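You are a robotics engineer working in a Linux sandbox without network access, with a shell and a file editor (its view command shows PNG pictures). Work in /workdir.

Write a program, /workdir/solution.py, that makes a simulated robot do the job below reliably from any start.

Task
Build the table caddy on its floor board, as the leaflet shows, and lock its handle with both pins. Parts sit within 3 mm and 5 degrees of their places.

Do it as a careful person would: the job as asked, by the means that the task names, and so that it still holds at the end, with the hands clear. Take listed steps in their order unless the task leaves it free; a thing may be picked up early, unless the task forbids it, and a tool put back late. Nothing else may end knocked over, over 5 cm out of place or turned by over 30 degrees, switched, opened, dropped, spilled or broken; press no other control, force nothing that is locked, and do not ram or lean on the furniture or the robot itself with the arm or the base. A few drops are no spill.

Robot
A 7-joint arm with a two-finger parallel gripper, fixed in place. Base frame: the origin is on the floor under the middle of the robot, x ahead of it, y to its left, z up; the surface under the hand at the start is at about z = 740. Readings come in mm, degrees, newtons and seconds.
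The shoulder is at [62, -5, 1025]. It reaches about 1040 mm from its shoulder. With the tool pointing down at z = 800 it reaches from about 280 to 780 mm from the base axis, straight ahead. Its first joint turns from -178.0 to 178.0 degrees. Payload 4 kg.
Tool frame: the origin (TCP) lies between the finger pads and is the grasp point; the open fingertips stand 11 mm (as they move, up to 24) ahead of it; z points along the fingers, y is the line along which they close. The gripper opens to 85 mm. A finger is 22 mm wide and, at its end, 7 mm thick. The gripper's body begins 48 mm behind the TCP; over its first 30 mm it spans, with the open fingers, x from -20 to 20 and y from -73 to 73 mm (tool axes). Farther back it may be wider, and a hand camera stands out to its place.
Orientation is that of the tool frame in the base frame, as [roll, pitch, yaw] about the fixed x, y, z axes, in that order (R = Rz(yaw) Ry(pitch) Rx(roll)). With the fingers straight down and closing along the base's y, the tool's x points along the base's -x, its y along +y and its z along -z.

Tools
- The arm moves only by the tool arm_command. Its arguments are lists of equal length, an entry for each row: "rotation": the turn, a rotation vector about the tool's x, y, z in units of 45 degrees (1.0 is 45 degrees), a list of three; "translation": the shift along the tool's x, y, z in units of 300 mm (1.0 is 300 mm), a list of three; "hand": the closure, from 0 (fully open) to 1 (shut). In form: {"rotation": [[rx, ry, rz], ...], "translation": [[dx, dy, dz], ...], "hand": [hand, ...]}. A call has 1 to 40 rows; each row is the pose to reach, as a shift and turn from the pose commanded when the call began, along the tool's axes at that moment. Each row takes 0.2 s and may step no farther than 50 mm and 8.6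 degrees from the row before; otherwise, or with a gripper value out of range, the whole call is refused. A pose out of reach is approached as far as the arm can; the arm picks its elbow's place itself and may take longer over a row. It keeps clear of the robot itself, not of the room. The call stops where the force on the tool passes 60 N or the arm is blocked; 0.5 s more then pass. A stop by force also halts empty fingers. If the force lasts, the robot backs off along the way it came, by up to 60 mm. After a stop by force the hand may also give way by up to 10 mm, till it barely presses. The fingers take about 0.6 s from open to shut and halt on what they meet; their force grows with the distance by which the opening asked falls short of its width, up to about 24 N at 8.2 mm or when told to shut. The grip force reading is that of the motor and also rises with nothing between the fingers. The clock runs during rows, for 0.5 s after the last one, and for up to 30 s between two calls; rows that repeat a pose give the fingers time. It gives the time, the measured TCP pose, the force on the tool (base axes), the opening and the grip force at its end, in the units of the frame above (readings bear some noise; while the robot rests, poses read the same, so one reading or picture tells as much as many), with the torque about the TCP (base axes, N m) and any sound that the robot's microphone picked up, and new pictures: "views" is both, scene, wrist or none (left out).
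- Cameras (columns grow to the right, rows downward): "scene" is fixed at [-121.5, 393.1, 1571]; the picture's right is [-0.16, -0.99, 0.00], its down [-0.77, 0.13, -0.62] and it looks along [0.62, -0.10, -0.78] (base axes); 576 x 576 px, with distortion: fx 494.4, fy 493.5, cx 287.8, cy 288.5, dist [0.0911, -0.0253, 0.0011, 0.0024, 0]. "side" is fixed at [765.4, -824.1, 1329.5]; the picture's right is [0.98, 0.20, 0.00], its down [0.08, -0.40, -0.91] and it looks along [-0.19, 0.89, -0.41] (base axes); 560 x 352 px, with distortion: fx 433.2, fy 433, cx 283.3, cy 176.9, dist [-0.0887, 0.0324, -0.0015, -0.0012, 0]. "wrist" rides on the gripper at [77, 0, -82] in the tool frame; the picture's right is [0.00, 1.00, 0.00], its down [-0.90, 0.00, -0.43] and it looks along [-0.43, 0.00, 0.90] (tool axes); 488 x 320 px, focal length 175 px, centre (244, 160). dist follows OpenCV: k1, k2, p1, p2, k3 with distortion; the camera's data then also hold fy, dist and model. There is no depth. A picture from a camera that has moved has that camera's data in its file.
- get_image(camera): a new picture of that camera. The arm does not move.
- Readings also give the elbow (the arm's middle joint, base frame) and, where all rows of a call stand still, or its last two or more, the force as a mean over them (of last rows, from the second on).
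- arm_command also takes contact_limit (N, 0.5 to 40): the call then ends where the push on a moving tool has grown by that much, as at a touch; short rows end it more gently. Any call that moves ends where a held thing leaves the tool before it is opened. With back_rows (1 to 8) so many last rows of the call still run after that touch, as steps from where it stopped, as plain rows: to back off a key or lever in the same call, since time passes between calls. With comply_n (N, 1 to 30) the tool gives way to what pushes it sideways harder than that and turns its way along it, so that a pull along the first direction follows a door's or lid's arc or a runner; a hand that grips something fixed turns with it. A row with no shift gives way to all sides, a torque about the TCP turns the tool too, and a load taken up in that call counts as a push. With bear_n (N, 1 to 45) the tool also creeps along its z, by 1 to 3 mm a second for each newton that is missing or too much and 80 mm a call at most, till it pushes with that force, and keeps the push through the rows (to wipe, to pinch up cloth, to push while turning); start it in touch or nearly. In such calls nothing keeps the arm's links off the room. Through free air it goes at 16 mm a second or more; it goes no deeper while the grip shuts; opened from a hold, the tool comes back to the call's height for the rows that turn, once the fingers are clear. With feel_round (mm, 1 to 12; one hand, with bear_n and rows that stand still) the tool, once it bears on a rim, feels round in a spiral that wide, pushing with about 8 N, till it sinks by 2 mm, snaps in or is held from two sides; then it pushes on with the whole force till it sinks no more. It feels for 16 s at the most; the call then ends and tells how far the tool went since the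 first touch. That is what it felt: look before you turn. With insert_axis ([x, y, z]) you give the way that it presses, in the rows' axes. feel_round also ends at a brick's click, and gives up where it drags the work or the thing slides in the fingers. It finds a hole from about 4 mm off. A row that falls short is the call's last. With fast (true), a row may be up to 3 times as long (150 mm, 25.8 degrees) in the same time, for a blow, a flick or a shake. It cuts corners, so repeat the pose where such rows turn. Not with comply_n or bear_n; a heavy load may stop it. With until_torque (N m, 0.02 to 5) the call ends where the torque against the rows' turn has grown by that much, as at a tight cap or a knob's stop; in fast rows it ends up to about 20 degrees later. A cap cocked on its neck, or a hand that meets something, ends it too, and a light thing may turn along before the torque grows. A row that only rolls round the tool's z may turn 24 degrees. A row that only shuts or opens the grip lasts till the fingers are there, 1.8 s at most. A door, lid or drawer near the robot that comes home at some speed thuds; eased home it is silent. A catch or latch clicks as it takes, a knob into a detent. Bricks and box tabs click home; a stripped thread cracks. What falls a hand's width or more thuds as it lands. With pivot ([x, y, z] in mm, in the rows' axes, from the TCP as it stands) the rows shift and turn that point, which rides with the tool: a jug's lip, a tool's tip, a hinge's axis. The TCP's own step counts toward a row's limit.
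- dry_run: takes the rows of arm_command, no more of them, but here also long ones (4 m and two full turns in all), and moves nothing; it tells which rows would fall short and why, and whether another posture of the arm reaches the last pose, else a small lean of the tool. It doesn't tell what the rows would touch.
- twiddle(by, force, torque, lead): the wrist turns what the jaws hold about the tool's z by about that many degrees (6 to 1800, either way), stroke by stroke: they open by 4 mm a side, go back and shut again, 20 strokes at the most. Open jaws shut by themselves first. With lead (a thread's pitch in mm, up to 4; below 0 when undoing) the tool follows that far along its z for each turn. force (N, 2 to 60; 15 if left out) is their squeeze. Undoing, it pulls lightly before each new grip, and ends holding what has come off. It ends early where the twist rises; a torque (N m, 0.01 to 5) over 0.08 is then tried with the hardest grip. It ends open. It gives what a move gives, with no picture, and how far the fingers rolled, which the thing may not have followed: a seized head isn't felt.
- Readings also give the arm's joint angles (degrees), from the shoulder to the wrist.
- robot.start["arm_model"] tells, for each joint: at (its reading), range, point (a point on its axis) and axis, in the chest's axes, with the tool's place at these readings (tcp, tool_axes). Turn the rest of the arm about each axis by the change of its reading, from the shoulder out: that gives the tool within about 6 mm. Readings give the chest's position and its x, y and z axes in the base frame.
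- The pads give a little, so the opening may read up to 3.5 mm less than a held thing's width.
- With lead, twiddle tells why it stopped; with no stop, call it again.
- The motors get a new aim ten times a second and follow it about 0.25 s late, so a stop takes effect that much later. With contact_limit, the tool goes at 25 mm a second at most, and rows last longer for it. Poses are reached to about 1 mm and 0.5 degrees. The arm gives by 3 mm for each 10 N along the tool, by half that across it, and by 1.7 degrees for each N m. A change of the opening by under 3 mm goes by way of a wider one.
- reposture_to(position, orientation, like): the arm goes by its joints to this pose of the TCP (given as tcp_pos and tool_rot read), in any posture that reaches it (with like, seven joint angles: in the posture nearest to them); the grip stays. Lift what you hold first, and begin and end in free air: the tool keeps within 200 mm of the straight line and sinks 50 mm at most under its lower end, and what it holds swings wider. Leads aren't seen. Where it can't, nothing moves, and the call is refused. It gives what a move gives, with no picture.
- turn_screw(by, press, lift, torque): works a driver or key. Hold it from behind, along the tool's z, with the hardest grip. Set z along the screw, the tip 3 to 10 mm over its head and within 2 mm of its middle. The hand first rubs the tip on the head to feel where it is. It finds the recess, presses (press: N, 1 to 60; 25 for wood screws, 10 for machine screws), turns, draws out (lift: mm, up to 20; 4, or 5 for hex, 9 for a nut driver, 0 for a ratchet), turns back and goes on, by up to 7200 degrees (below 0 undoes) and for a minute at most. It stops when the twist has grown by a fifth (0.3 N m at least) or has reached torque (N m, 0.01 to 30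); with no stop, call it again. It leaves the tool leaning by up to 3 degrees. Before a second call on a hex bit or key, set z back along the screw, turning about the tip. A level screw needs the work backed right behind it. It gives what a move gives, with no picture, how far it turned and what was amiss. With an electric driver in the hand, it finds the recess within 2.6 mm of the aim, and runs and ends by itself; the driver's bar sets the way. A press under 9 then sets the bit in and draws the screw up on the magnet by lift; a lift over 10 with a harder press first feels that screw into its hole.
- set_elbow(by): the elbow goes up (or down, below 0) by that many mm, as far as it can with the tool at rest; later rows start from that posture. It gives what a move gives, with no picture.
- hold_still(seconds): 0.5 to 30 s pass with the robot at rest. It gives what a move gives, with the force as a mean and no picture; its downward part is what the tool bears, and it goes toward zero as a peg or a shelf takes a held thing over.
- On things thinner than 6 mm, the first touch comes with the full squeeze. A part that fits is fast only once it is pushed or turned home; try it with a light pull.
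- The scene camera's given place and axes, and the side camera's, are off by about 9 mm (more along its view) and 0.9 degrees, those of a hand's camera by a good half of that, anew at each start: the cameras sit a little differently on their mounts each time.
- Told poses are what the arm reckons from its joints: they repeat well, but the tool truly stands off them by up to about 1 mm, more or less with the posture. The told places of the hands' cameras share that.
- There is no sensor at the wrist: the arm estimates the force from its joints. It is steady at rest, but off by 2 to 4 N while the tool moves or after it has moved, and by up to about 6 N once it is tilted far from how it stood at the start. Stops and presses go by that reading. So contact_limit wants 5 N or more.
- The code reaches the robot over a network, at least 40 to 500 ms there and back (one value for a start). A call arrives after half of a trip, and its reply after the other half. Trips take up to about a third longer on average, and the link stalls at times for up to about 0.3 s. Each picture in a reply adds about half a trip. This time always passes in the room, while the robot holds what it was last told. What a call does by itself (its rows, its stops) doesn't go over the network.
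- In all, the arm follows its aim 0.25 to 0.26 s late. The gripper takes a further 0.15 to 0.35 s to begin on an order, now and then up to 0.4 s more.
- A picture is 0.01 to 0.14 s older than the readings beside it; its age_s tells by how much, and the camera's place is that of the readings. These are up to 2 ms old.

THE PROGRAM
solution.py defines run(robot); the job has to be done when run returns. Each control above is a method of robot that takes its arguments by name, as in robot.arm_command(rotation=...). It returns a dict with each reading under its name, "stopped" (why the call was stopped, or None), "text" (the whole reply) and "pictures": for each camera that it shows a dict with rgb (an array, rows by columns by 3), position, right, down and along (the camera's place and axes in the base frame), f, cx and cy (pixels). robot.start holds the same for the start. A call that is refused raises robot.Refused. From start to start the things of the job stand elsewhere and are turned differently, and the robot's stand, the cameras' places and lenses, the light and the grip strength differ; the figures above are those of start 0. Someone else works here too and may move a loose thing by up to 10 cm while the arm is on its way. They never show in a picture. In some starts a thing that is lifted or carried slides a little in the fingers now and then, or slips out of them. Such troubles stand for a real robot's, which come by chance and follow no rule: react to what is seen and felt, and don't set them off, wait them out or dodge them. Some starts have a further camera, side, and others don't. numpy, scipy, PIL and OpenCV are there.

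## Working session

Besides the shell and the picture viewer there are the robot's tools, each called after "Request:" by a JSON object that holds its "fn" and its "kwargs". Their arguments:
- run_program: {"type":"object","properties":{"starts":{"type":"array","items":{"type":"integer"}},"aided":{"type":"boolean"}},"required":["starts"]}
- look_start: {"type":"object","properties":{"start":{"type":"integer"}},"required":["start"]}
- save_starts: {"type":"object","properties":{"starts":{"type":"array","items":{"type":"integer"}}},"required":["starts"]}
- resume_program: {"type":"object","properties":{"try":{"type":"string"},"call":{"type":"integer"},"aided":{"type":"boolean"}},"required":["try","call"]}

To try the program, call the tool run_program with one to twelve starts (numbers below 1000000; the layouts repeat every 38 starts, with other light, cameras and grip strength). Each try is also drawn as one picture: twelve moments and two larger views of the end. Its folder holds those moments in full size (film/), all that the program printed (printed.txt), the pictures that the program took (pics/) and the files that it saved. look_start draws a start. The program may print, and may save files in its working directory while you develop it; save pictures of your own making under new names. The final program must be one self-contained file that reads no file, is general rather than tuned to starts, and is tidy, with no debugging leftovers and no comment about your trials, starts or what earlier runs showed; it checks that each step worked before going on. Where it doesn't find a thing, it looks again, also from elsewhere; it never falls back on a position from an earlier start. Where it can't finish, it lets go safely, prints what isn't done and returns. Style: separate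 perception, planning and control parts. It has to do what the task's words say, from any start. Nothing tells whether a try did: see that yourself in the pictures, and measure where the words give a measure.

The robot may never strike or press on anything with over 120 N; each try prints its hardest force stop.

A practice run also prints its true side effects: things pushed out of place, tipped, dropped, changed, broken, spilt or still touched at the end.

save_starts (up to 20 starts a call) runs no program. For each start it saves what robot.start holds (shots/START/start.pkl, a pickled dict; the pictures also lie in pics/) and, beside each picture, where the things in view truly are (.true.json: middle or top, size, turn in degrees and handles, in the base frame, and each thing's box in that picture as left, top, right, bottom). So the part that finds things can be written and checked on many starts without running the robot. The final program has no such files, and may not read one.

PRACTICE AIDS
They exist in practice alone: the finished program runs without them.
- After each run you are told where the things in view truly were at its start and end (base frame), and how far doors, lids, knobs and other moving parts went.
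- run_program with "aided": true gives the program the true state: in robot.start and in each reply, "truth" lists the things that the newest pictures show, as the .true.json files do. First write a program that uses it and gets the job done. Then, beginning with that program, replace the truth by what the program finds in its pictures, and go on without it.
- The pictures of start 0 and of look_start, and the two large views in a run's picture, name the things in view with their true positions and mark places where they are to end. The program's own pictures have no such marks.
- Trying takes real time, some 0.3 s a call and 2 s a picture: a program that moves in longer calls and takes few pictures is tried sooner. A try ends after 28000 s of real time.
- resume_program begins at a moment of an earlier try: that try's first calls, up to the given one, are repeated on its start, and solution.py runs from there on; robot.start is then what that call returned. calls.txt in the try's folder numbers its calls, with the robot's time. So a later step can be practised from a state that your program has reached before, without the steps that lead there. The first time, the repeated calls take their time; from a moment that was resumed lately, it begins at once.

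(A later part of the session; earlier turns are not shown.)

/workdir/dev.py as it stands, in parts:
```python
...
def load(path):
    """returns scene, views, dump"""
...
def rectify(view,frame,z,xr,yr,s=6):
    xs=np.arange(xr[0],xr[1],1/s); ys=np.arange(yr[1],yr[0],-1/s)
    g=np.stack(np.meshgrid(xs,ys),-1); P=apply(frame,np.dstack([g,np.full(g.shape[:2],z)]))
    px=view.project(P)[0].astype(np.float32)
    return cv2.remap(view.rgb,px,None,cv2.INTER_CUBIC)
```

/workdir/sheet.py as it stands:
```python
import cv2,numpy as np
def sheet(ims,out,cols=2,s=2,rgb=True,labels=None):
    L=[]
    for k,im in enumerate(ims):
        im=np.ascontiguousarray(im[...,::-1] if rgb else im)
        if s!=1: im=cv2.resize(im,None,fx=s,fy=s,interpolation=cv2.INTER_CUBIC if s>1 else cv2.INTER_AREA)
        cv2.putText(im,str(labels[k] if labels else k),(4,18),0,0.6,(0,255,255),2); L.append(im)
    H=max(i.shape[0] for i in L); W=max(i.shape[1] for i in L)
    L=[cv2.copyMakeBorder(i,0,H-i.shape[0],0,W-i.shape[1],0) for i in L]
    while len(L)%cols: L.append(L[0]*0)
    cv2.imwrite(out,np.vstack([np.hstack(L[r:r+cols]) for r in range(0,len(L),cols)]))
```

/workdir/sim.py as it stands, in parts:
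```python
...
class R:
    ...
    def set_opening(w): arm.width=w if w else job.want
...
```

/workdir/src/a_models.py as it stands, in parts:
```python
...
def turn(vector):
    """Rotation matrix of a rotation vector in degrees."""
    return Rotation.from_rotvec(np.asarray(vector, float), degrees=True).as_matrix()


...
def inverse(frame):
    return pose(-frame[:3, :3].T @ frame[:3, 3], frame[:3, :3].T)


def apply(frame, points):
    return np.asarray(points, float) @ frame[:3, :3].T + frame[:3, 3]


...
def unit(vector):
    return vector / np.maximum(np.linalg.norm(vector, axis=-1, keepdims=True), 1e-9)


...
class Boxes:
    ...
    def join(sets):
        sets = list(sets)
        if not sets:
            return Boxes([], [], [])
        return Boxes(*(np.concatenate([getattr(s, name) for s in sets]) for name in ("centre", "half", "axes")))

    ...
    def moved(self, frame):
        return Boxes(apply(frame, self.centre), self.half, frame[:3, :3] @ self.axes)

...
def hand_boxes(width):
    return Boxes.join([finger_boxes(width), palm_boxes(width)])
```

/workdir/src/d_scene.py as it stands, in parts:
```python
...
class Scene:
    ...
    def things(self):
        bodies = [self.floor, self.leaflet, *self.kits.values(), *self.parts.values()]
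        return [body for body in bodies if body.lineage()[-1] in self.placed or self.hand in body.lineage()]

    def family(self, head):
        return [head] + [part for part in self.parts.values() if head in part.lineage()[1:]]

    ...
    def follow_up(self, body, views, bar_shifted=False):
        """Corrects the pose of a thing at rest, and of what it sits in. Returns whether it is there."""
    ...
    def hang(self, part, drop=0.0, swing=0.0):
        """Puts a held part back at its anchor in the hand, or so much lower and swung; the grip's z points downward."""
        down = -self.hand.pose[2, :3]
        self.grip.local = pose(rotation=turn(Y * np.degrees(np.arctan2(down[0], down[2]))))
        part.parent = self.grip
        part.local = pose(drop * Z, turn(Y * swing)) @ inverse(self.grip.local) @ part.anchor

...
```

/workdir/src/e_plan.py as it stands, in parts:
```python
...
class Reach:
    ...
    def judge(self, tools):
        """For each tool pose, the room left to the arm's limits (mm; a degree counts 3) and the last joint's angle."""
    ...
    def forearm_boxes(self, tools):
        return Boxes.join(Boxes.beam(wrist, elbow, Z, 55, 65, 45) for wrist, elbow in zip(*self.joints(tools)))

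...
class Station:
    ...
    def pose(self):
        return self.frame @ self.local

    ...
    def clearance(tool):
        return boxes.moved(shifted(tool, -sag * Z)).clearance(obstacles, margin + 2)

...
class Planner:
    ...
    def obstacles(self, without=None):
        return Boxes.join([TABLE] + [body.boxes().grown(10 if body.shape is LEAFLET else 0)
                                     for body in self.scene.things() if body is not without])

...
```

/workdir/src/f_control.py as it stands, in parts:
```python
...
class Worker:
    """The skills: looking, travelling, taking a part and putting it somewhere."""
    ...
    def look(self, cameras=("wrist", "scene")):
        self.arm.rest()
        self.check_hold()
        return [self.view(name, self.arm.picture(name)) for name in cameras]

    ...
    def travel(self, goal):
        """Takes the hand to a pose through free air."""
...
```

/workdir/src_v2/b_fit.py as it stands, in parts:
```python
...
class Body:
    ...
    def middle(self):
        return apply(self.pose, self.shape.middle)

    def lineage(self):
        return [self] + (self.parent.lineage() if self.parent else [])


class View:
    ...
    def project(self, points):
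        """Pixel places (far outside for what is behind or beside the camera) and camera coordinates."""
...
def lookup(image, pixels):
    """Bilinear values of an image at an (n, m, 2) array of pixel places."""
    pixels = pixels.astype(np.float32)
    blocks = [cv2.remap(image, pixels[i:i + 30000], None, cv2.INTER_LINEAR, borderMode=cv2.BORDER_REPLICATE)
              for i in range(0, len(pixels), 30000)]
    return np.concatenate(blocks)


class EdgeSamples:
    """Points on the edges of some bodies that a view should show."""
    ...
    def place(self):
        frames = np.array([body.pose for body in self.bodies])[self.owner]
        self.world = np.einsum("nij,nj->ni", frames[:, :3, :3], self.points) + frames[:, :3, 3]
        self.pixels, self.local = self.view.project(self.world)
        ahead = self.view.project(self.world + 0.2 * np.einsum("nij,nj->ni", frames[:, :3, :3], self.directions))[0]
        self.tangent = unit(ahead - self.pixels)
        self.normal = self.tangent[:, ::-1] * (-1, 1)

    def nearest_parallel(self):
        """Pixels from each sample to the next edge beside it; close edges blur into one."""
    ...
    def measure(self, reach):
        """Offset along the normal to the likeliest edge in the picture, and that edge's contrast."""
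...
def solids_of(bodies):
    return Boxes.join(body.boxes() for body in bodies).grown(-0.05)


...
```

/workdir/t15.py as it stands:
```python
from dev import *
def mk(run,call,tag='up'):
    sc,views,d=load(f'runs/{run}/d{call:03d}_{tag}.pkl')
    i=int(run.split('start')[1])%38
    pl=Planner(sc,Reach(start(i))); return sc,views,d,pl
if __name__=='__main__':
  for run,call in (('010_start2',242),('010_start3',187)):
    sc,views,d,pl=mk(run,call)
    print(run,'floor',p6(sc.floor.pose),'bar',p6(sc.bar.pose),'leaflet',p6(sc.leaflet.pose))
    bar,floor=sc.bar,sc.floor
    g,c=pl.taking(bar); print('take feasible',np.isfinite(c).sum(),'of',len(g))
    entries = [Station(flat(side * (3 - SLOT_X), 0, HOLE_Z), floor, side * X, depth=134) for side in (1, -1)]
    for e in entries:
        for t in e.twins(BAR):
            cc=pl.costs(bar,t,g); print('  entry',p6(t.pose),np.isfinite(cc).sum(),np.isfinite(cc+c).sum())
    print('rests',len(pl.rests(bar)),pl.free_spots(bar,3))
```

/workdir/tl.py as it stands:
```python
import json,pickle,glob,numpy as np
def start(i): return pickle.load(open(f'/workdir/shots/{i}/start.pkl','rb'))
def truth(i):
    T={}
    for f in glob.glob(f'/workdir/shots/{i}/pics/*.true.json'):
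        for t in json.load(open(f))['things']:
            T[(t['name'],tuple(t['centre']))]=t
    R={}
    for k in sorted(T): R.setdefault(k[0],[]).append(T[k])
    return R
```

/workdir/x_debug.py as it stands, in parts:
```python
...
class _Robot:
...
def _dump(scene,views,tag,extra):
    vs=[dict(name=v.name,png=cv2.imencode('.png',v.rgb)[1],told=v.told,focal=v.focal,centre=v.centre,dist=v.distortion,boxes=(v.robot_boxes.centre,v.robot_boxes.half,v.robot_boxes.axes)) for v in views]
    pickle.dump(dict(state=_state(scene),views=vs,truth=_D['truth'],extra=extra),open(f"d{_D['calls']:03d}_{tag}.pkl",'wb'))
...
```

```bash
cd /workdir && for s in 0 2 3 4 15 19; do echo == $s; awk '/TAKE pin/{f=1} f' runs/012_start$s/log.txt | grep "TAKE pin\|PUT\|pushed\|hold pin" | awk '/hold pin/{h=$0; next} /pushed/{print substr(h,13,120); print substr($0,1,75); next} {print}' | cut -c1-135; done
```

```text
== 0
[326   493] TAKE pin 1 w16 tip[ 0. 12.  5.] tilt14
[340   522] PUT handle bar [106.   0.   8.  -0.  -0. -90.] w16 tip[ 0. 12.  5.] tilt15
hold pin 1 True 2.7 slid [-0.3   0.14 -2.57 -0.04  1.45  0.  ] wr0.70/21 sc0.78/9 err [ 0.1 -1.1  1.2] tilt 5
[367   556]   pushed: short 1.7 off [ 0.26  1.56  1.66  0.01  0.01 -0.16] [
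[372   561] TAKE pin 2 w16 tip[ 0. -9.  5.] tilt2
[384   583] PUT handle bar [-106.    0.    8.   -0.   -0.  -90.] w16 tip[ 0. -9.  5.] tilt0
hold pin 2 True 2.4 slid [ 0.14  0.02  1.35 -0.01 -0.68 -0.03] wr0.95/22 sc0.50/2 err [ 0.1  0.8 -1.4] tilt 5
[397   601]   pushed: short 22.0 off [-0.08 -2.06 21.97  5.02  0.04 -0.03] 
hold pin 2 True 0.9 slid [ 0.19  0.28  1.46 -0.1  -0.81 -0.05] wr0.50/21 sc1.00/4 err [-0.2  1.  -2.2] tilt 5
[411   618]   pushed: short 21.6 off [-0.08 -1.12 21.62  4.91  0.03 -0.27] 
hold pin 2 True 1.7 slid [ 0.01  0.13  1.17 -0.02 -0.85 -0.03] wr0.58/22 sc1.00/6 err [ 0.   0.5 -1.5] tilt 5
[425   635]   pushed: short 22.8 off [ 1.56 -1.66 22.84  5.33  0.08  0.19] 
hold pin 2 True 1.7 slid [ 0.01  0.11  1.1  -0.01 -0.74 -0.05] wr0.91/22 sc0.67/3 err [ 0.1  0.6 -1.6] tilt 5
[439   653]   pushed: short 22.5 off [-0.94 -1.08 22.51  5.23 -0.22  0.16] 
hold pin 2 True 2.1 slid [ 0.22  0.2   1.53 -0.06 -0.78 -0.03] wr0.76/22 sc0.80/5 err [ 0.1  0.5 -2.2] tilt 5
[455   673]   pushed: short -2.2 off [ 0.54  0.69 -2.24  0.29  0.01 -0.17] 
== 2
[351   646] TAKE pin 1 w16 tip[ 0. 12.  5.] tilt14
[364   675] PUT handle bar [-106.    0.    8.    0.    0.   90.] w16 tip[ 0. 12.  5.] tilt15
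hold pin 1 True 0.8 slid [-0.24  0.39  0.56 -0.12 -0.12 -0.03] wr0.95/20 sc0.89/9 err [-0.1 -1.2 -0.5] tilt 4
[377   698]   pushed: short 23.1 off [-0.28  2.2  23.14 -4.51 -0.27  0.13] 
hold pin 1 True 0.1 slid [-0.24  0.4  -0.06 -0.1   0.01 -0.1 ] wr1.00/20 sc0.89/9 err [-0.6 -1.3  0.6] tilt 4
[391   720]   pushed: short 23.3 off [ 0.05  2.95 23.26 -4.72 -0.07 -0.23] 
hold pin 1 True 0.4 slid [-0.11  0.07  0.3   0.01  0.21 -0.02] wr0.86/21 sc1.00/10 err [ 0.1 -0.4 -0.3] tilt 4
[407   744]   pushed: short -1.0 off [ 0.72  0.69 -1.04 -0.14  0.04 -0.12] 
[412   750] TAKE pin 2 w16 tip[ 0. 11.  5.] tilt1
[424   776] PUT handle bar [106.   0.   8.  -0.  -0. -90.] w16 tip[ 0. 11.  5.] tilt0
hold pin 2 True 0.6 slid [-0.36 -0.41  2.78  0.25 -0.83  0.05] wr0.76/25 sc0.00/0 err [ 2.3 -0.2 -2.6] tilt 5
[441   803]   pushed: short 21.5 off [-0.44  0.83 21.52 -5.61  0.01  0.18] 
hold pin 2 True 0.6 slid [-0.26 -0.48  2.86  0.29 -0.85  0.03] wr0.83/25 sc0.00/0 err [ 2.4  0.  -2. ] tilt 5
[455   824]   pushed: short 21.5 off [ 0.62  0.84 21.52 -5.23 -0.08  0.1 ] 
hold pin 2 True 0.8 slid [-0.14 -0.61  2.95  0.32 -0.83  0.07] wr0.95/24 sc0.00/0 err [ 2.4 -0.1 -2.2] tilt 5
[469   845]   pushed: short 20.7 off [ 1.77  0.17 20.72 -5.14 -0.53 -0.17] 
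hold pin 2 True 0.5 slid [-0.25 -0.33  2.72  0.22 -0.91  0.04] wr0.82/24 sc0.00/0 err [ 2.4  0.5 -2.4] tilt 5
[483   866]   pushed: short 21.4 off [-1.22  1.48 21.43 -5.15  0.07  0.29] 
hold pin 2 True 0.5 slid [-0.26 -0.39  2.74  0.25 -0.8   0.04] wr0.71/25 sc0.00/0 err [ 1.7  0.1 -2.6] tilt 5
[497   888]   pushed: short 21.4 off [-0.42  1.78 21.43 -5.31 -0.03  0.1 ] 
hold pin 2 True 0.6 slid [-0.11 -0.35  2.94  0.24 -0.84  0.03] wr0.88/25 sc0.00/0 err [ 1.2  0.4 -2.5] tilt 5
[513   913]   pushed: short -3.0 off [-0.44 -1.62 -2.98 -0.4   0.28  0.11] 
== 3
[320   489] TAKE pin 2 w16 tip[ 0. -9.  5.] tilt0
[333   514] PUT handle bar [106.   0.   8.   0.   0.  90.] w16 tip[ 0. -9.  5.] tilt0
hold pin 2 True 1.5 slid [ 0.29  0.06  1.24 -0.09 -0.59  0.  ] wr0.72/25 sc0.55/3 err [-0.4  1.4 -1.7] tilt 4
[346   532]   pushed: short 22.9 off [-0.28 -2.81 22.88  5.28  0.07 -0.01] 
hold pin 2 True 1.8 slid [ 0.31  0.16  1.13 -0.09 -0.53 -0.01] wr0.88/25 sc0.50/3 err [-0.6  0.9 -1.3] tilt 5
[362   552]   pushed: short -1.0 off [ 0.38 -0.31 -0.96 -0.02 -0.16 -0.04] 
[367   557] TAKE pin 1 w16 tip[0. 8. 5.] tilt1
[380   580] PUT handle bar [-106.    0.    8.    0.    0.   90.] w16 tip[0. 8. 5.] tilt0
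hold pin 1 True 0.6 slid [ 0.02  0.07  0.58  0.   -0.59 -0.02] wr0.82/25 sc0.91/14 err [ 0.3  1.  -0.4] tilt 5
[393   597]   pushed: short 23.6 off [ 0.44  2.21 23.59 -5.13  0.09  0.  ] 
hold pin 1 True 0.8 slid [-0.06  0.19  0.81 -0.11 -0.85 -0.04] wr0.81/25 sc0.98/14 err [-0.1  0.6  0.2] tilt 4
[407   613]   pushed: short 23.8 off [-0.03  2.31 23.77 -5.28 -0.08 -0.09] 
hold pin 1 True 0.5 slid [-0.18  0.15  0.23 -0.06 -0.68  0.02] wr0.69/25 sc0.92/14 err [0.5 0.2 0.6] tilt 5
[421   630]   pushed: short 24.2 off [ 1.77  2.44 24.16 -4.79 -0.17 -0.15] 
hold pin 1 True 0.4 slid [-0.04  0.09  0.75  0.02 -0.71 -0.02] wr0.67/22 sc0.91/14 err [ 0.2  0.5 -0.2] tilt 5
[437   650]   pushed: short -0.2 off [-0.97 -0.03 -0.19 -0.2  -0.24 -0.02] 
== 4
[263   418] TAKE pin 1 w16 tip[  0. -12.   5.] tilt15
[275   441] PUT handle bar [-106.    0.    8.   -0.   -0.  -90.] w16 tip[  0. -12.   5.] tilt15
hold pin 1 True 1.6 slid [-0.51  0.23 -0.12 -0.07 -0.45  0.01] wr0.63/19 sc0.82/11 err [-0.8 -0.5  0.3] tilt 4
[290   463]   pushed: short -0.3 off [-0.1  -0.35 -0.32 -0.06 -0.22  0.16] 
[295   469] TAKE pin 2 w16 tip[  0. -11.   5.] tilt0
[307   490] PUT handle bar [106.   0.   8.   0.   0.  90.] w16 tip[  0. -11.   5.] tilt0
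hold pin 2 True 1.5 slid [-0.19  0.05  0.67 -0.11 -0.7   0.01] wr0.65/34 sc1.00/1 err [-1.  -1.2 -1.2] tilt 5
[322   512]   pushed: short -0.7 off [ 0.31  0.24 -0.72  0.69  0.11  0.15] 
== 15
[313   598] TAKE pin 2 w16 tip[ 0. 18.  7.] tilt30
[326   628] PUT handle bar [106.   0.   8.  -0.  -0. -90.] w16 tip[ 0. 18.  7.] tilt30
hold pin 2 True 1.7 slid [ 0.05 -0.24 -0.21  0.07  0.45  0.08] wr0.57/17 sc0.69/13 err [0.6 0.6 0.3] tilt 5
[341   656]   pushed: short 0.0 off [-0.46  1.22  0.04  0.35  0.11  0.33] [
[346   662] TAKE pin 1 w16 tip[0. 8. 5.] tilt0
[359   692] PUT handle bar [-106.    0.    8.    0.    0.   90.] w16 tip[0. 8. 5.] tilt0
hold pin 1 True 1.9 slid [-0.5  -0.2   0.24  0.09 -0.75 -0.  ] wr0.46/24 sc1.00/7 err [-0.5 -0.  -0.5] tilt 5
[374   720]   pushed: short -0.1 off [ 0.38 -1.07 -0.07 -0.36  0.08  0.18] 
== 19
[278   424] TAKE pin 2 w16 tip[ 0. 18.  7.] tilt30
[290   445] PUT handle bar [106.   0.   8.  -0.  -0. -90.] w16 tip[ 0. 18.  7.] tilt30
hold pin 2 True 1.5 slid [-1.06 -0.51  2.52  0.13 -1.41  0.1 ] wr1.00/14 sc1.00/9 err [-0.2 -1.  -1.4] tilt 4
[309   468]   pushed: short -1.3 off [ 0.59 -0.13 -1.32 -0.03 -0.1  -0.11] 
[314   473] TAKE pin 1 w16 tip[ 0. -9.  5.] tilt0
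[326   496] PUT handle bar [-106.    0.    8.   -0.   -0.  -90.] w16 tip[ 0. -9.  5.] tilt0
hold pin 1 True 2.4 slid [-0.27  0.16  0.11 -0.03 -0.83 -0.  ] wr0.92/24 sc0.00/0 err [-0.3  0.7 -1.2] tilt 3
[341   518]   pushed: short -0.7 off [-0.08  0.22 -0.7   0.05  0.36 -0.16] 
```

```bash
cd /workdir && cat t19.py; grep -n "hold pin 2" runs/012_start2/log.txt | head -5 | cut -c1-150; grep -n "hold pin 2" runs/012_start0/log.txt | head -4 | cut -c1-150;  grep -n "hold pin" runs/012_start19/log.txt | head -4 | cut -c1-150; grep -n "hold pin" runs/012_start3/log.txt | head -3 | cut -c1-150
```

```text
from dev import *
def crop(path,name,cam=0,s=6,h=55,w=40,ov=True):
    sc,views,d=load(path); v=views[cam]; p=sc.B[name]
    u=v.project(apply(p.pose,(0,0,-10)))[0].astype(int)
    im=overlay(v,[p,sc.bar],sc.things(),s) if ov else cv2.resize(v.rgb,None,fx=s,fy=s,interpolation=cv2.INTER_CUBIC)
    return im[(u[1]-h)*s:(u[1]+h)*s,(u[0]-w)*s:(u[0]+w)*s]
if __name__=='__main__':
    fs=sorted(glob.glob('runs/012_start24/d3[7-9]*_up.pkl'))
    print(fs)
    fs=[f for f in fs if pickle.load(open(f,'rb'))['extra']=='handle bar'][:2]
    ims=[crop(f,'pin 1',ov=o,s=5,h=60,w=35) for f in fs for o in (0,1)]
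    cv2.imwrite('v/a.jpg',np.hstack(ims)[...,::-1],[1,92])
181:[428   783] hold pin 2 True 3.0 slid [-0.04 -0.47  3.21  0.26 -0.84  0.08] wr0.84/25 sc0.00/0 err [ 1.6  0.3 -2.8] tilt 6
183:[432   788] hold pin 2 True 0.7 slid [-0.36 -0.41  2.78  0.25 -0.83  0.05] wr0.80/25 sc0.00/0 err [ 1.7  0.1 -2.5] tilt 5
185:[436   793] hold pin 2 True 0.6 slid [-0.36 -0.41  2.78  0.25 -0.83  0.05] wr0.76/25 sc0.00/0 err [ 2.3 -0.2 -2.6] tilt 5
190:[446   809] hold pin 2 True 0.6 slid [-0.26 -0.48  2.86  0.29 -0.85  0.03] wr0.80/25 sc0.00/0 err [ 2.1  0.8 -2.6] tilt 5
192:[450   815] hold pin 2 True 0.6 slid [-0.26 -0.48  2.86  0.29 -0.85  0.03] wr0.83/25 sc0.00/0 err [ 2.4  0.  -2. ] tilt 5
172:[388   589] hold pin 2 True 1.7 slid [ 0.14  0.02  1.35 -0.01 -0.68 -0.03] wr0.77/22 sc1.00/8 err [ 0.5  0.2 -2.3] tilt 6
174:[392   594] hold pin 2 True 2.4 slid [ 0.14  0.02  1.35 -0.01 -0.68 -0.03] wr0.95/22 sc0.50/2 err [ 0.1  0.8 -1.4] tilt 5
179:[402   606] hold pin 2 True 1.8 slid [ 0.19  0.28  1.46 -0.1  -0.81 -0.05] wr0.76/21 sc1.00/5 err [ 0.4  0.8 -1.7] tilt 5
181:[406   611] hold pin 2 True 0.9 slid [ 0.19  0.28  1.46 -0.1  -0.81 -0.05] wr0.50/21 sc1.00/4 err [-0.2  1.  -2.2] tilt 5
130:[294   450] hold pin 2 True 2.8 slid [-1.03 -0.49  2.67  0.12 -1.35  0.11] wr0.93/14 sc1.00/11 err [ 0.3 -1.3 -1.6] tilt 5
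132:[298   453] hold pin 2 True 0.8 slid [-1.06 -0.51  2.52  0.13 -1.41  0.1 ] wr1.00/14 sc0.91/11 err [ 0.1 -1.1 -1.8] tilt 4
134:[302   458] hold pin 2 True 1.5 slid [-1.06 -0.51  2.52  0.13 -1.41  0.1 ] wr1.00/14 sc1.00/9 err [-0.2 -1.  -1.4] tilt 4
148:[330   503] hold pin 1 True 1.5 slid [-0.27  0.16  0.11 -0.03 -0.83 -0.  ] wr0.83/24 sc0.00/0 err [-0.8 -0.1 -1.1] tilt 4
140:[337   521] hold pin 2 True 1.6 slid [ 0.29  0.06  1.24 -0.09 -0.59  0.  ] wr0.72/25 sc1.00/3 err [-0.7  0.8 -1.5] tilt 5
142:[341   525] hold pin 2 True 1.5 slid [ 0.29  0.06  1.24 -0.09 -0.59  0.  ] wr0.72/25 sc0.55/3 err [-0.4  1.4 -1.7] tilt 4
147:[351   538] hold pin 2 True 1.4 slid [ 0.31  0.16  1.13 -0.09 -0.53 -0.01] wr0.76/25 sc1.00/3 err [-0.4  0.9 -1.7] tilt 5
```

```bash
cd /workdir && cat > t22.py <<'E'
from dev import *
def crop(path,s=8,h=(38,22),w=22):
    sc,views,d=load(path); v=views[0]; p=sc.B[d['extra']]
    sc.hang(p)
    u=v.project(apply(p.pose,(0,0,0)))[0].astype(int)
    c=(u[0]-w,u[1]-h[0],u[0]+w,u[1]+h[1]+14)
    raw=cv2.resize(v.rgb,None,fx=s,fy=s,interpolation=cv2.INTER_CUBIC)
    raw=(255*(raw/255.)**0.7).astype(np.uint8)
    im=raw.copy()
    S=EdgeSamples(v,[p],solids_of(sc.things()),1.0)
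    for q in S.pixels:
        q=(q+0.5)*s-0.5; cv2.circle(im,(int(q[0]*16),int(q[1]*16)),16,(0,255,0),-1,cv2.LINE_AA,4)
    return np.vstack([x[c[1]*s:c[3]*s,c[0]*s:c[2]*s] for x in (raw,im)])
fs=['012_start2/d428','012_start0/d388','012_start19/d294','012_start3/d337','012_start4/d279']
ims=[crop(f'runs/{f}_hold.pkl',s=7) for f in fs]
cv2.imwrite('v/a.jpg',np.hstack(ims)[...,::-1],[1,92])
E
python t22.py
```

```text
(no output)
```

View /workdir/v/a.jpg

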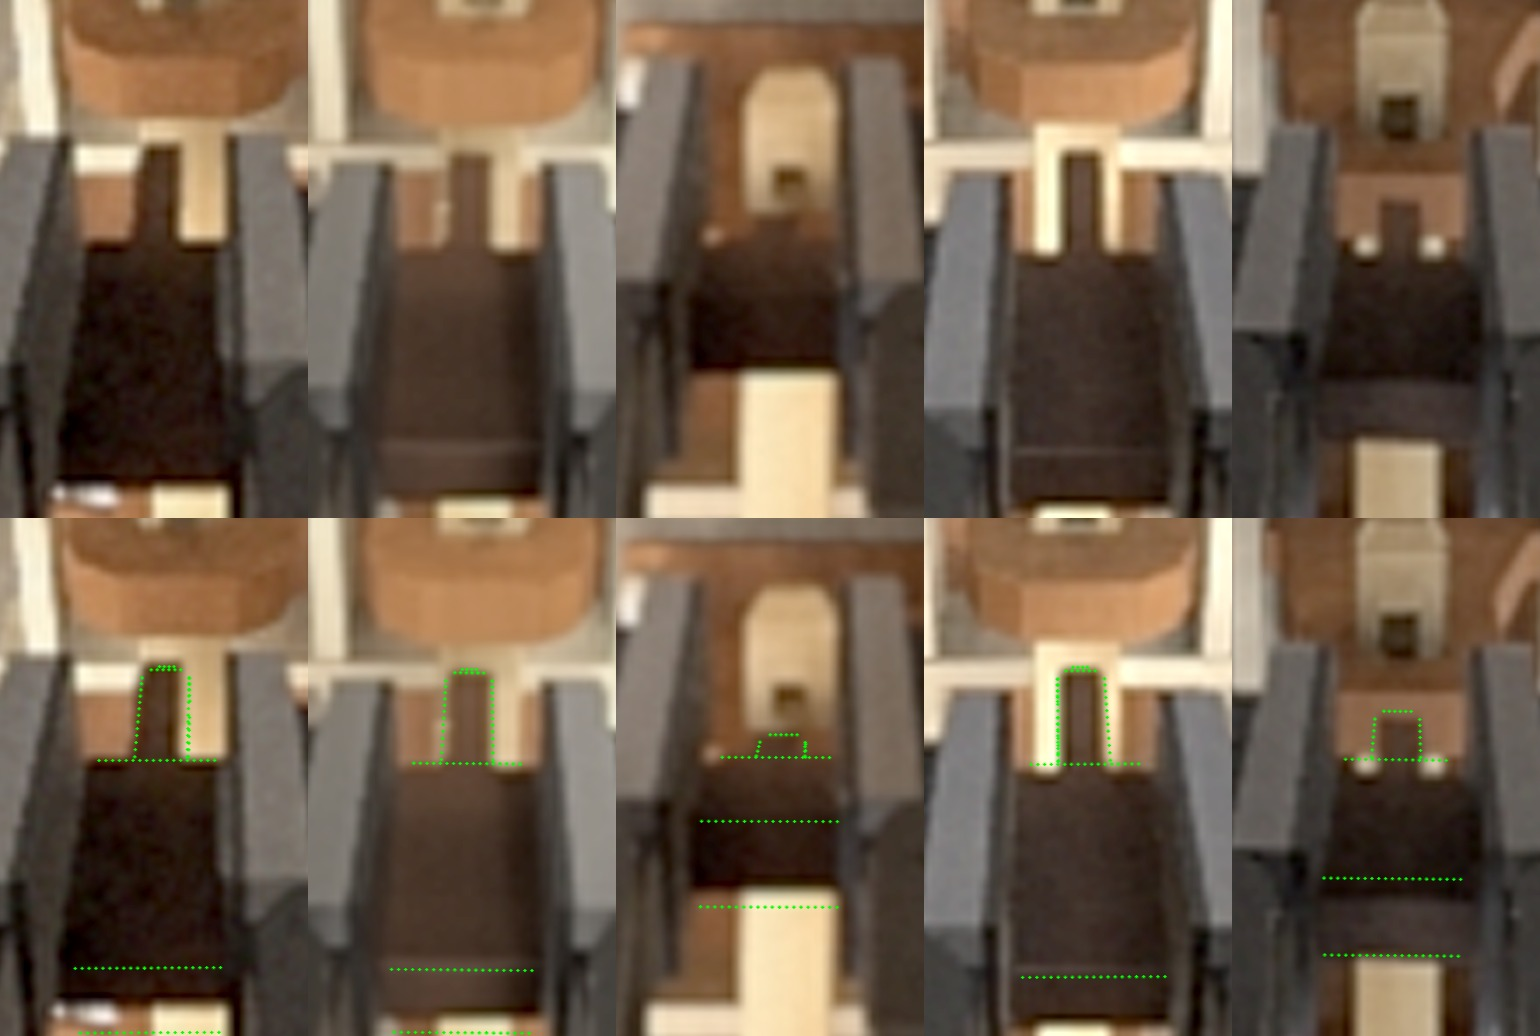

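```bash
cd /workdir && cat > t23.py <<'E'
from dev import *
import random
random.seed(1)
res={}
for st in (0,2,3,4,15,19,24):
    fs=sorted(glob.glob(f'runs/012_start{st}/d*_up.pkl')); fs=random.sample(fs,10)
    rows={g:[] for g in (1,1.6,2.2)}
    for f in fs:
        sc,views,d=load(f); b=sc.B[d['extra']]
        if not sc.follow_up(b,views): continue
        for v in views[:2]:
            fam=sc.family(b.lineage()[-1])
            S=EdgeSamples(v,fam,solids_of(sc.things()))
            if not S.count: continue
            S.place()
            line=S.pixels[:,None]+np.array([-2.5,2.5])[None,:,None]*S.normal[:,None]
            c=lookup(v.image,line).mean(2); lr=np.log((c[:,1]+3)/(c[:,0]+3))
            ok=(S.nearest_parallel()>4.5)
            im0=v.image
            for g in rows:
                v.image=(255*(im0/255)**g).astype(np.float32)
                off,con=S.measure(2)
                rows[g]+=[(v.name=='wrist',abs(l),-o*np.sign(l)) for l,o,k,cc in zip(lr,off,ok,con) if k and cc>0.02]
            v.image=im0
    for w in (1,0):
      for g in rows:
        r=np.array(rows[g]); r=r[r[:,0]==w]
        print(st,'wrist' if w else 'scene',g,' '.join(f'{np.median(r[m,2]):5.2f}/{m.sum():4d}' if m.any() else '   -    ' for lo,hi in ((0.15,0.3),(0.3,0.6),(0.6,1),(1,1.5),(1.5,9)) for m in [(r[:,1]>lo)&(r[:,1]<hi)]))
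E
python t23.py
```

```text
0 wrist 1 -0.01/ 306  0.06/ 621  0.09/ 564  0.16/ 158  0.31/  36
0 wrist 1.6 -0.04/ 306  0.01/ 622 -0.01/ 561  0.04/ 158  0.10/  36
0 wrist 2.2 -0.08/ 304 -0.05/ 622 -0.09/ 559 -0.07/ 158 -0.05/  36
0 scene 1  0.02/ 448  0.01/ 654  0.08/ 485  0.05/  68 -0.24/   2
0 scene 1.6  0.00/ 448 -0.02/ 654  0.03/ 485 -0.04/  68 -0.82/   2
0 scene 2.2 -0.01/ 448 -0.06/ 654 -0.02/ 485 -0.11/  68 -0.84/   2
2 wrist 1  0.02/ 195  0.05/ 415  0.08/ 476  0.09/ 210  0.24/  62
2 wrist 1.6 -0.02/ 195  0.01/ 415  0.01/ 475 -0.03/ 210  0.06/  62
2 wrist 2.2 -0.06/ 194 -0.03/ 415 -0.04/ 476 -0.10/ 210 -0.05/  62
2 scene 1 -0.00/ 359  0.01/ 528  0.01/ 425 -0.01/ 128 -0.01/   8
2 scene 1.6 -0.03/ 359 -0.02/ 527 -0.05/ 422 -0.07/ 128 -0.12/   8
2 scene 2.2 -0.06/ 357 -0.04/ 526 -0.09/ 422 -0.12/ 128 -0.19/   8
3 wrist 1 -0.01/ 421  0.03/ 779  0.08/ 680  0.13/ 383  0.05/  73
3 wrist 1.6 -0.03/ 420 -0.02/ 777  0.00/ 680  0.02/ 383 -0.14/  73
3 wrist 2.2 -0.06/ 419 -0.05/ 778 -0.05/ 680 -0.06/ 383 -0.23/  73
3 scene 1  0.03/ 439  0.11/1175  0.02/ 651 -0.03/  71  0.46/   3
3 scene 1.6  0.00/ 436  0.07/1175 -0.06/ 651 -0.14/  71  0.22/   3
3 scene 2.2 -0.04/ 435  0.01/1172 -0.13/ 651 -0.22/  71  0.07/   3
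4 wrist 1  0.01/ 343  0.04/ 474  0.06/ 570  0.09/ 170  0.22/  52
4 wrist 1.6 -0.03/ 343 -0.00/ 475 -0.02/ 570 -0.03/ 170  0.08/  52
4 wrist 2.2 -0.08/ 343 -0.05/ 473 -0.09/ 569 -0.12/ 170 -0.04/  52
4 scene 1  0.06/ 656  0.06/ 959  0.06/ 650  0.04/ 220  0.05/  11
4 scene 1.6  0.04/ 657  0.01/ 957 -0.02/ 650 -0.07/ 220 -0.06/  11
4 scene 2.2  0.01/ 655 -0.03/ 955 -0.08/ 650 -0.15/ 220 -0.15/  11
15 wrist 1  0.06/ 333 -0.01/ 579  0.04/ 598  0.11/ 203  0.07/  39
15 wrist 1.6  0.05/ 333 -0.03/ 580 -0.00/ 598  0.06/ 203 -0.03/  39
15 wrist 2.2  0.05/ 333 -0.04/ 579 -0.04/ 598  0.00/ 203 -0.07/  39
15 scene 1  0.12/1318  0.11/1315  0.02/ 664  0.03/ 168  0.14/   1
15 scene 1.6  0.09/1316  0.05/1315 -0.08/ 664 -0.11/ 168 -0.08/   1
15 scene 2.2  0.05/1314 -0.01/1314 -0.15/ 663 -0.19/ 168 -0.28/   1
19 wrist 1 -0.01/ 379  0.10/ 665  0.20/ 664  0.28/ 308  0.34/  66
19 wrist 1.6 -0.05/ 380  0.04/ 664  0.09/ 663  0.13/ 307  0.11/  66
19 wrist 2.2 -0.09/ 380 -0.03/ 664 -0.00/ 661 -0.03/ 306 -0.08/  66
19 scene 1  0.03/ 157  0.04/ 417  0.04/ 335  0.12/ 163  0.17/  27
19 scene 1.6 -0.03/ 157 -0.02/ 417 -0.05/ 335 -0.01/ 163 -0.00/  27
19 scene 2.2 -0.10/ 157 -0.08/ 417 -0.12/ 334 -0.12/ 162 -0.10/  27
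24 wrist 1 -0.07/  53  0.18/ 170  0.21/ 118  0.27/  83  0.37/  24
24 wrist 1.6 -0.14/  53  0.07/ 170  0.06/ 118  0.06/  83  0.05/  24
24 wrist 2.2 -0.18/  53 -0.03/ 169 -0.06/ 118 -0.10/  83 -0.18/  24
24 scene 1  0.08/1268  0.08/1664 -0.02/ 637  0.01/ 116    -    
24 scene 1.6  0.05/1267  0.04/1665 -0.08/ 637 -0.09/ 116    -    
24 scene 2.2  0.03/1266  0.02/1665 -0.12/ 637 -0.14/ 116    -    
```

```bash
cd /workdir && python - <<'E'
from dev import *
print(truth(0)['locking pin'], truth(0)['handle bar'])
E
cat > t24.py <<'E'
from dev import *
ims=[]
def face(v,p):
    eye=apply(inverse(p.pose),v.pose[:3,3]); s=np.sign(eye[1])
    out=[]
    F=p.pose@pose(rotation=turn(X*90))   # x, z, -y
    a=rectify(v,F,-s*4,(-12,12),(0,38),7); b=rectify(v,F,-s*3,(-12,12),(-28,0),7)
    im=np.vstack([a,b]); im=(255*(im/255.)**0.7).astype(np.uint8)
    P=lambda x,z:(int((x+12)*7),int((38-z)*7))
    for x,z in ((-8,0),(8,0),(-8,32),(8,32),(-3,-10),(3,-10),(-3,-21.5),(3,-21.5),(-2,-24),(2,-24),(0,32),(-5,0),(5,0)): cv2.circle(im,P(x,z),2,(0,255,0),-1)
    return im
rows=[]
for st in (0,2,3,4,15,19,24):
    L=open(f'runs/012_start{st}/log.txt').read().splitlines()
    for i,l in enumerate(L):
        if 'TAKE pin' in l:
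            c=[int(x[1:4]) for x in L[i:] if 'follow_up pin' in x][:2]; h=[int(x[1:4]) for x in L[i:] if 'hold pin' in x][:1]
            sc,views,d=load(f'runs/012_start{st}/d{c[0]:03d}_up.pkl'); p=sc.B[d['extra']]; sc.follow_up(p,views); a=face(views[0],p)
            sc,views,d=load(f'runs/012_start{st}/d{h[0]:03d}_hold.pkl'); p=sc.B[d['extra']]; sc.hang(p); b=face(views[0],p)
            rows.append(np.vstack([a,b]))
            if st==24: break
cv2.imwrite('v/a.jpg',np.hstack(rows[:11])[...,::-1],[1,92])
E
python t24.py
```

```text
[{'name': 'locking pin', 'centre': [280.0, 438.0, 779.0], 'size': [8.0, 16.0, 56.0], 'yaw': -39.0, 'tilt': 0, 'foot_top_z': [751.0, 807.0], 'box': [223, 388, 235, 403]}, {'name': 'locking pin', 'centre': [330.0, 500.0, 779.0], 'size': [8.0, 16.0, 56.0], 'yaw': -39.0, 'tilt': 0, 'foot_top_z': [751.0, 807.0], 'box': [184, 367, 197, 382]}] [{'name': 'handle bar', 'centre': [686.0, 148.0, 757.0], 'size': [250.0, 16.0, 16.0], 'yaw': -144.0, 'tilt': 0, 'foot_top_z': [749.0, 765.0], 'box': [300, 197, 386, 256]}]
```

View /workdir/v/a.jpg

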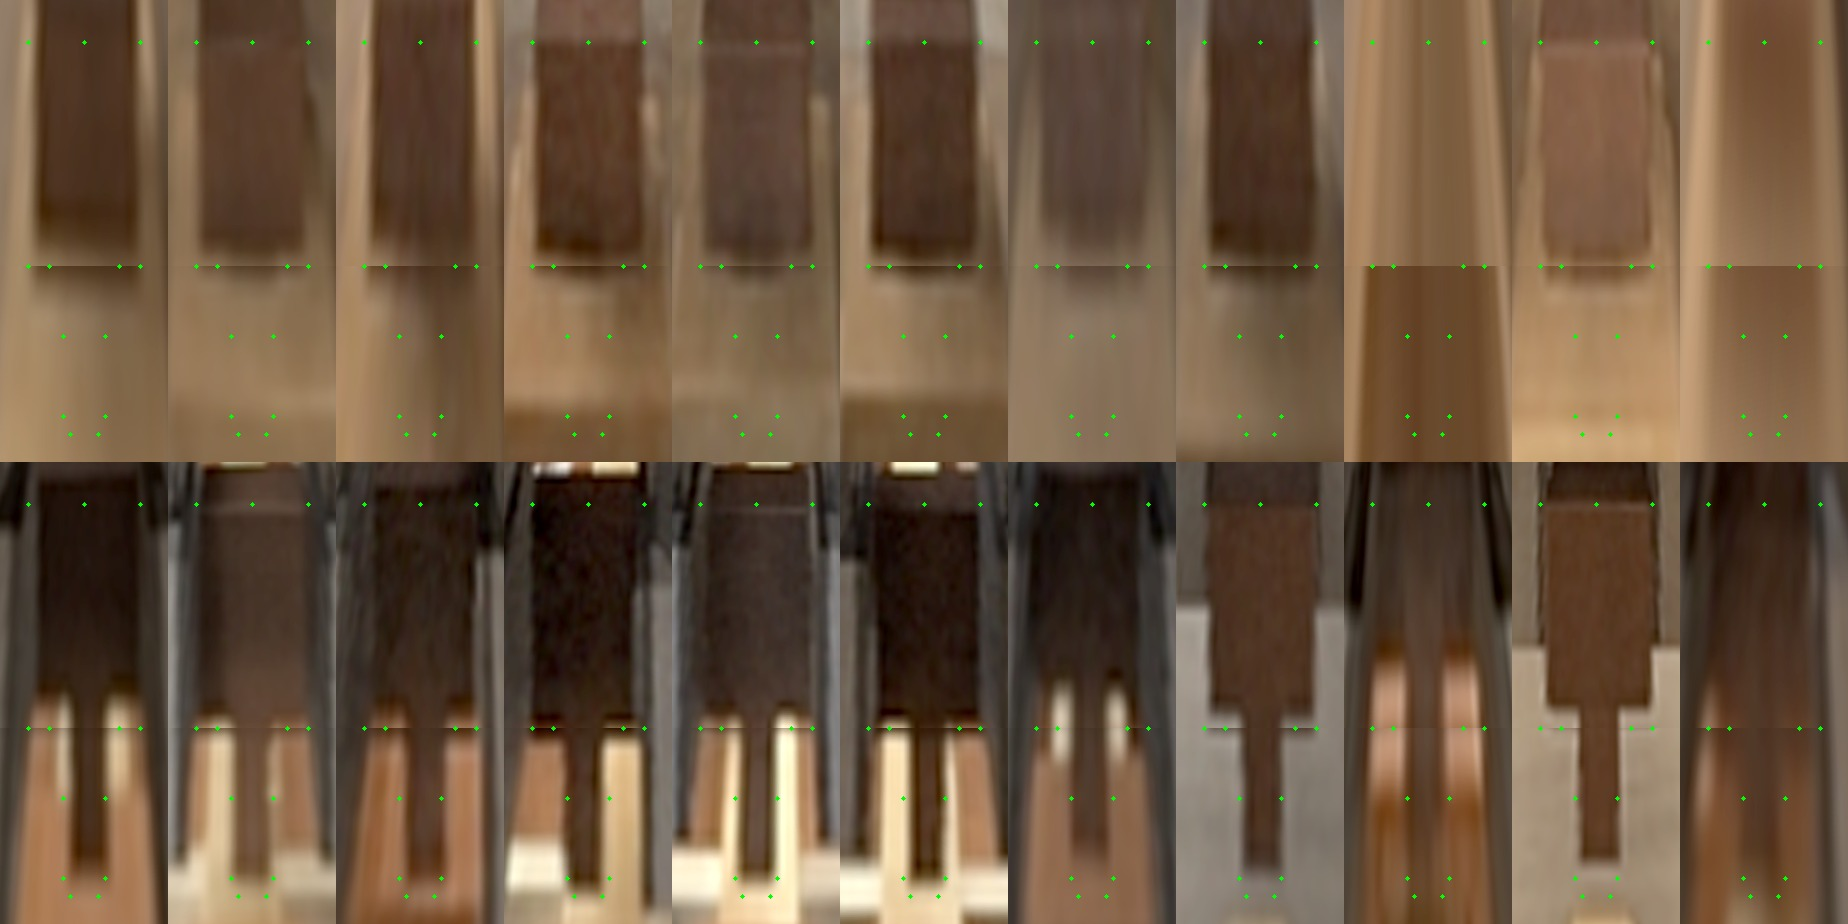

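```bash
cd /workdir && tail -5 runs/012_start4/calls.txt | cut -c1-200; ls runs/012_start4/d3[2-9]*; cat > mkclose.py <<'E'
from t15 import *
import pickle,base64
run,call=sys.argv[1],int(sys.argv[2])
sc,views,d,pl=mk(run,call)
st=base64.b64encode(pickle.dumps(d['state'])).decode()
F=sc.floor.pose
v=views[0]; cam=inverse(sc.hand.pose)@v.told
obs=pl.obstacles(); shots=[]
for name,dirs,target in (('side',[(0,s,z) for s in (1,-1) for z in (0,0.1,0.25)],(108,0,157)),('end',[(1,0,z) for z in (0,0.1,0.25,0.5)],(110,0,157)),('obl',[(1,s,0.7) for s in (1,-1)],(112,0,155)),('top',[(0.15,0,1)],(114,0,165))):
    best=None
    for e in (1,-1):
      for k,dr in enumerate(dirs):
        for dist in (50,60,70,85,100):
          for roll in range(0,360,30):
           for pitch in (0,15,-15,-30):
            t=apply(F,np.multiply(target,(e,1,1))); dv=F[:3,:3]@unit(np.multiply(dr,(e,1,1)))
            z=-dv; x=unit(np.cross(z,Z+0.01*X)); R=np.column_stack([x,np.cross(z,x),z])@turn(Z*roll)@turn(X*pitch)
            tool=pose(t+dist*dv,R)@inverse(cam)
            cost=dist+40*dr[2]+abs(pitch)/3
            if best and cost>=best[0]: continue
            if pl.reach.judge(tool[None])[0][0]<10 or tool[2,2]>0.1: continue
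            if hand_boxes(85).moved(tool).clearance(obs)<9 or pl.reach.forearm_boxes(tool[None]).clearance(obs)<20: continue
            best=(cost,tool,e,dr,dist,roll,pitch)
    print(name,best and best[2:]); shots+=[best[1].tolist()] if best else []
open('x_probe.py','w').write(f'''
import base64
def run(robot):
    robot=_Robot(robot); robot.start['pictures']={{'wrist':0,'scene':0}}
    robot.start['arm_model']={start(int(run.split('start')[1])%38)['arm_model']!r}
    w=Worker(robot); sc=w.scene; st=pickle.loads(base64.b64decode("{st}")); sc.usual=st['usual']
    B={{b.name:b for b in [sc.floor,sc.leaflet,*sc.kits.values(),*sc.parts.values()]}}
    for n,(loc,par,pl) in st['bodies'].items():
        if n in B:
            B[n].local=B[n].anchor=loc; B[n].parent=B[par] if par else None
            if pl: sc.placed.add(B[n])
    for n in sc.mounts: sc.mounts[n].local=st['mounts'][n]
    w.arm.set_opening(85)
    for tool in {shots}:
        try:
            w.travel(np.array(tool)); _dump(sc,w.look(['wrist']),'close','pin 1')
        except Trouble as t: print(t)
''')
E
tail -3 runs/012_start4/log.txt | cut -c1-600
```

```text
333 527.9 s arm_command
334 529.0 s hold_still
335 529.2 s get_image
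336 529.4 s get_image
337 529.7 s get_image
runs/012_start4/d327_up.pkl
runs/012_start4/d337_up.pkl
[337   529] follow_up end board 2 True moved [ 0.    0.01 -0.11  0.02 -0.01 -0.  ] barx -2.3 sc0.90/60 wr0.89/33 si0.94/50 err [-0.6 -1.2 -0.9] tilt 0
[337   529]    {'end board 1': [95.0, 0.0, -0.0, -0.4, -0.4, 89.9], 'end board 2': [-95.1, -0.1, -0.1, 0.2, -0.1, -90.0], 'side rail 1': [0.2, -41.9, 42.1, 0.0, 0.2, -180.0], 'side rail 2': [0.2, 42.0, 42.1, -0.0, -0.0, -180.0], 'divider': [0.0, 0.3, 42.1, 0.2, 0.2, 90.0], 'pin 1': [-106.0, -0.2, 7.6, -0.0, 0.7, -90.1], 'pin 2': [106.1, 0.3, 7.7, 0.6, -0.5, 89.6], 'handle bar': [-2.3, -0.0, 145.0, 0.5, -0.1, 0.0]}
[337   529] cpu 42.020408417
```

```bash
cd /workdir && python mkclose.py 012_start4 337 && python build.py x_debug.py x_probe.py; cat build.py; tail -c 600 solution.py
```

```text
side (1, (0, -1, 0), 85, 90, 15)
end (-1, (1, 0, 0), 50, 30, 0)
obl (-1, (1, -1, 0.7), 50, 0, 15)
top None
2059 lines
import glob,sys
s=''.join(open(f).read() for f in sorted(glob.glob('/workdir/src/[a-z]_*.py'))).rstrip()+'\n'
for extra in sys.argv[1:]: s+='\n\n'+open(extra).read()
open('/workdir/solution.py','w').write(s); compile(s,'solution.py','exec'); print(len(s.splitlines()),'lines')
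-0.221902581387535, -0.6642948675057405, -0.713772774333037, -120.70676078215956], [-0.23579600653167965, 0.7468549938817266, -0.6217779840245566, 1140.2941691154815], [0.0, 0.0, 0.0, 1.0]], [[0.6145825464244822, 0.7862588370701997, -0.06391662349824678, 420.9162065040449], [0.641742655221245, -0.5454472966169733, -0.5391230018120395, -599.8429130405182], [-0.45875337393853294, 0.29031756361311234, -0.8397982222878075, 924.7683742673757], [0.0, 0.0, 0.0, 1.0]]]:
        try:
            w.travel(np.array(tool)); _dump(sc,w.look(['wrist']),'close','pin 1')
        except Trouble as t: print(t)
```

Request:
{"fn": "resume_program", "kwargs": {"try": "012_start4", "call": 337, "aided": true}}

```text
start 4: the program ran to its end; ended at 546 s after 10 calls; force stops 0; side effects: none; picture: runs/014_start4/film.png
truly, at the start (base frame, mm): caddy floor middle [386.0, 458.0, 748.0], turned -141.0 degrees; end board middle [147.0, 684.0, 845.0], turned 31.0 degrees; side rail middle [599.0, 185.0, 767.0], turned 64.0 degrees; end board middle [181.0, 628.0, 845.0], turned 31.0 degrees; side rail middle [651.0, 159.0, 767.0], turned 64.0 degrees; short divider middle [51.0, 591.0, 767.0], turned -59.0 degrees; handle bar middle [395.0, 299.0, 748.0], turned 36.0 degrees; locking pin middle [125.0, 518.0, 779.0], turned -59.0 degrees; locking pin middle [193.0, 560.0, 779.0], turned -59.0 degrees; parts board middle [585.0, 191.0, 750.0], turned -26.0 degrees
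truly, at the end (base frame, mm): caddy floor middle [386.0, 459.0, 748.0], turned -141.0 degrees; end board middle [460.0, 518.0, 834.0], turned 129.0 degrees; side rail middle [360.0, 491.0, 798.0], turned 39.0 degrees; end board middle [312.0, 400.0, 834.0], turned -51.0 degrees; side rail middle [412.0, 425.0, 798.0], turned 39.0 degrees; short divider middle [386.0, 458.0, 798.0], turned -51.0 degrees; handle bar middle [388.0, 460.0, 901.0], turned 38.0 degrees; locking pin middle [470.0, 525.0, 913.0], turned 38.0 degrees; locking pin middle [305.0, 394.0, 913.0], turned -141.0 degrees
the arm did not get through
the arm did not get through
the arm did not get through
```

```bash
cd /workdir && sed -i "s/^v=views\[0\]; cam=/v=[v for v in views if v.name=='wrist'][-1]; cam=/" mkclose.py && python mkclose.py 012_start4 337 && python build.py x_debug.py x_probe.py; tail -c 400 solution.py
```

```text
side (1, (0, 1, 0), 50, 150, 0)
end (1, (1, 0, 0), 50, 120, 0)
obl (1, (1, -1, 0.7), 50, 210, 0)
top (1, (0.15, 0, 1), 50, 30, 0)
2059 lines
202227553746, 0.11668269277177493, 0.5285891620276864, 268.8995866244011], [0.05634369711078213, -0.9900526996650199, 0.12892261121268028, 386.69797791926857], [0.5383741643146455, -0.0786180710367202, -0.8390306657715052, 860.4651379803719], [0.0, 0.0, 0.0, 1.0]]]:
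        try:
            w.travel(np.array(tool)); _dump(sc,w.look(['wrist']),'close','pin 1')
        except Trouble as t: print(t)
```

Request:
{"fn": "resume_program", "kwargs": {"try": "012_start4", "call": 337, "aided": true}}

```text
start 4: the program ran to its end; ended at 576 s after 17 calls; force stops 0; side effects: none; picture: runs/015_start4/film.png
truly, at the start (base frame, mm): caddy floor middle [386.0, 458.0, 748.0], turned -141.0 degrees; end board middle [147.0, 684.0, 845.0], turned 31.0 degrees; side rail middle [599.0, 185.0, 767.0], turned 64.0 degrees; end board middle [181.0, 628.0, 845.0], turned 31.0 degrees; side rail middle [651.0, 159.0, 767.0], turned 64.0 degrees; short divider middle [51.0, 591.0, 767.0], turned -59.0 degrees; handle bar middle [395.0, 299.0, 748.0], turned 36.0 degrees; locking pin middle [125.0, 518.0, 779.0], turned -59.0 degrees; locking pin middle [193.0, 560.0, 779.0], turned -59.0 degrees; parts board middle [585.0, 191.0, 750.0], turned -26.0 degrees
truly, at the end (base frame, mm): caddy floor middle [386.0, 459.0, 748.0], turned -141.0 degrees; end board middle [460.0, 518.0, 834.0], turned 129.0 degrees; side rail middle [360.0, 491.0, 798.0], turned 39.0 degrees; end board middle [312.0, 400.0, 834.0], turned -51.0 degrees; side rail middle [412.0, 425.0, 798.0], turned 39.0 degrees; short divider middle [386.0, 458.0, 798.0], turned -51.0 degrees; handle bar middle [388.0, 460.0, 901.0], turned 38.0 degrees; locking pin middle [470.0, 525.0, 913.0], turned 38.0 degrees; locking pin middle [305.0, 394.0, 913.0], turned -141.0 degrees; parts board middle [139.0, 609.0, 757.0], turned -59.0 degrees; caddy leaflet middle [558.0, 630.0, 873.0], turned -44.0 degrees; parts board middle [585.0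, 191.0, 750.0], turned -26.0 degrees
```

```bash
cd /workdir && ls runs/015_start4/*close*; cat > t25.py <<'E'
from dev import *
fs=sorted(glob.glob('runs/015_start4/d*close.pkl')); ims=[]
for k,f in enumerate(fs):
    sc,views,d=load(f); v=views[0]
    p=min((sc.B['pin 1'],sc.B['pin 2']),key=lambda p:np.linalg.norm(p.middle()-v.pose[:3,3]))
    u=v.project(apply(p.pose,(0,0,4)))[0].astype(int); s=2
    im=cv2.resize(v.rgb,None,fx=s,fy=s,interpolation=cv2.INTER_CUBIC); im=(255*(im/255.)**0.7).astype(np.uint8)
    S=EdgeSamples(v,[p,sc.bar],solids_of(sc.things()),4.0)
    for q in S.pixels:
        q=(q+0.5)*s-0.5; cv2.circle(im,(int(q[0]*16),int(q[1]*16)),12,(0,255,0),-1,cv2.LINE_AA,4)
    ims.append(im[:560,488-330:488+330])
cv2.imwrite('v/a.jpg',np.vstack([np.hstack(ims[:2]),np.hstack(ims[2:])])[...,::-1],[1,92])
E
python t25.py
```

```text
runs/015_start4/d005_close.pkl
runs/015_start4/d011_close.pkl
runs/015_start4/d014_close.pkl
runs/015_start4/d017_close.pkl
```

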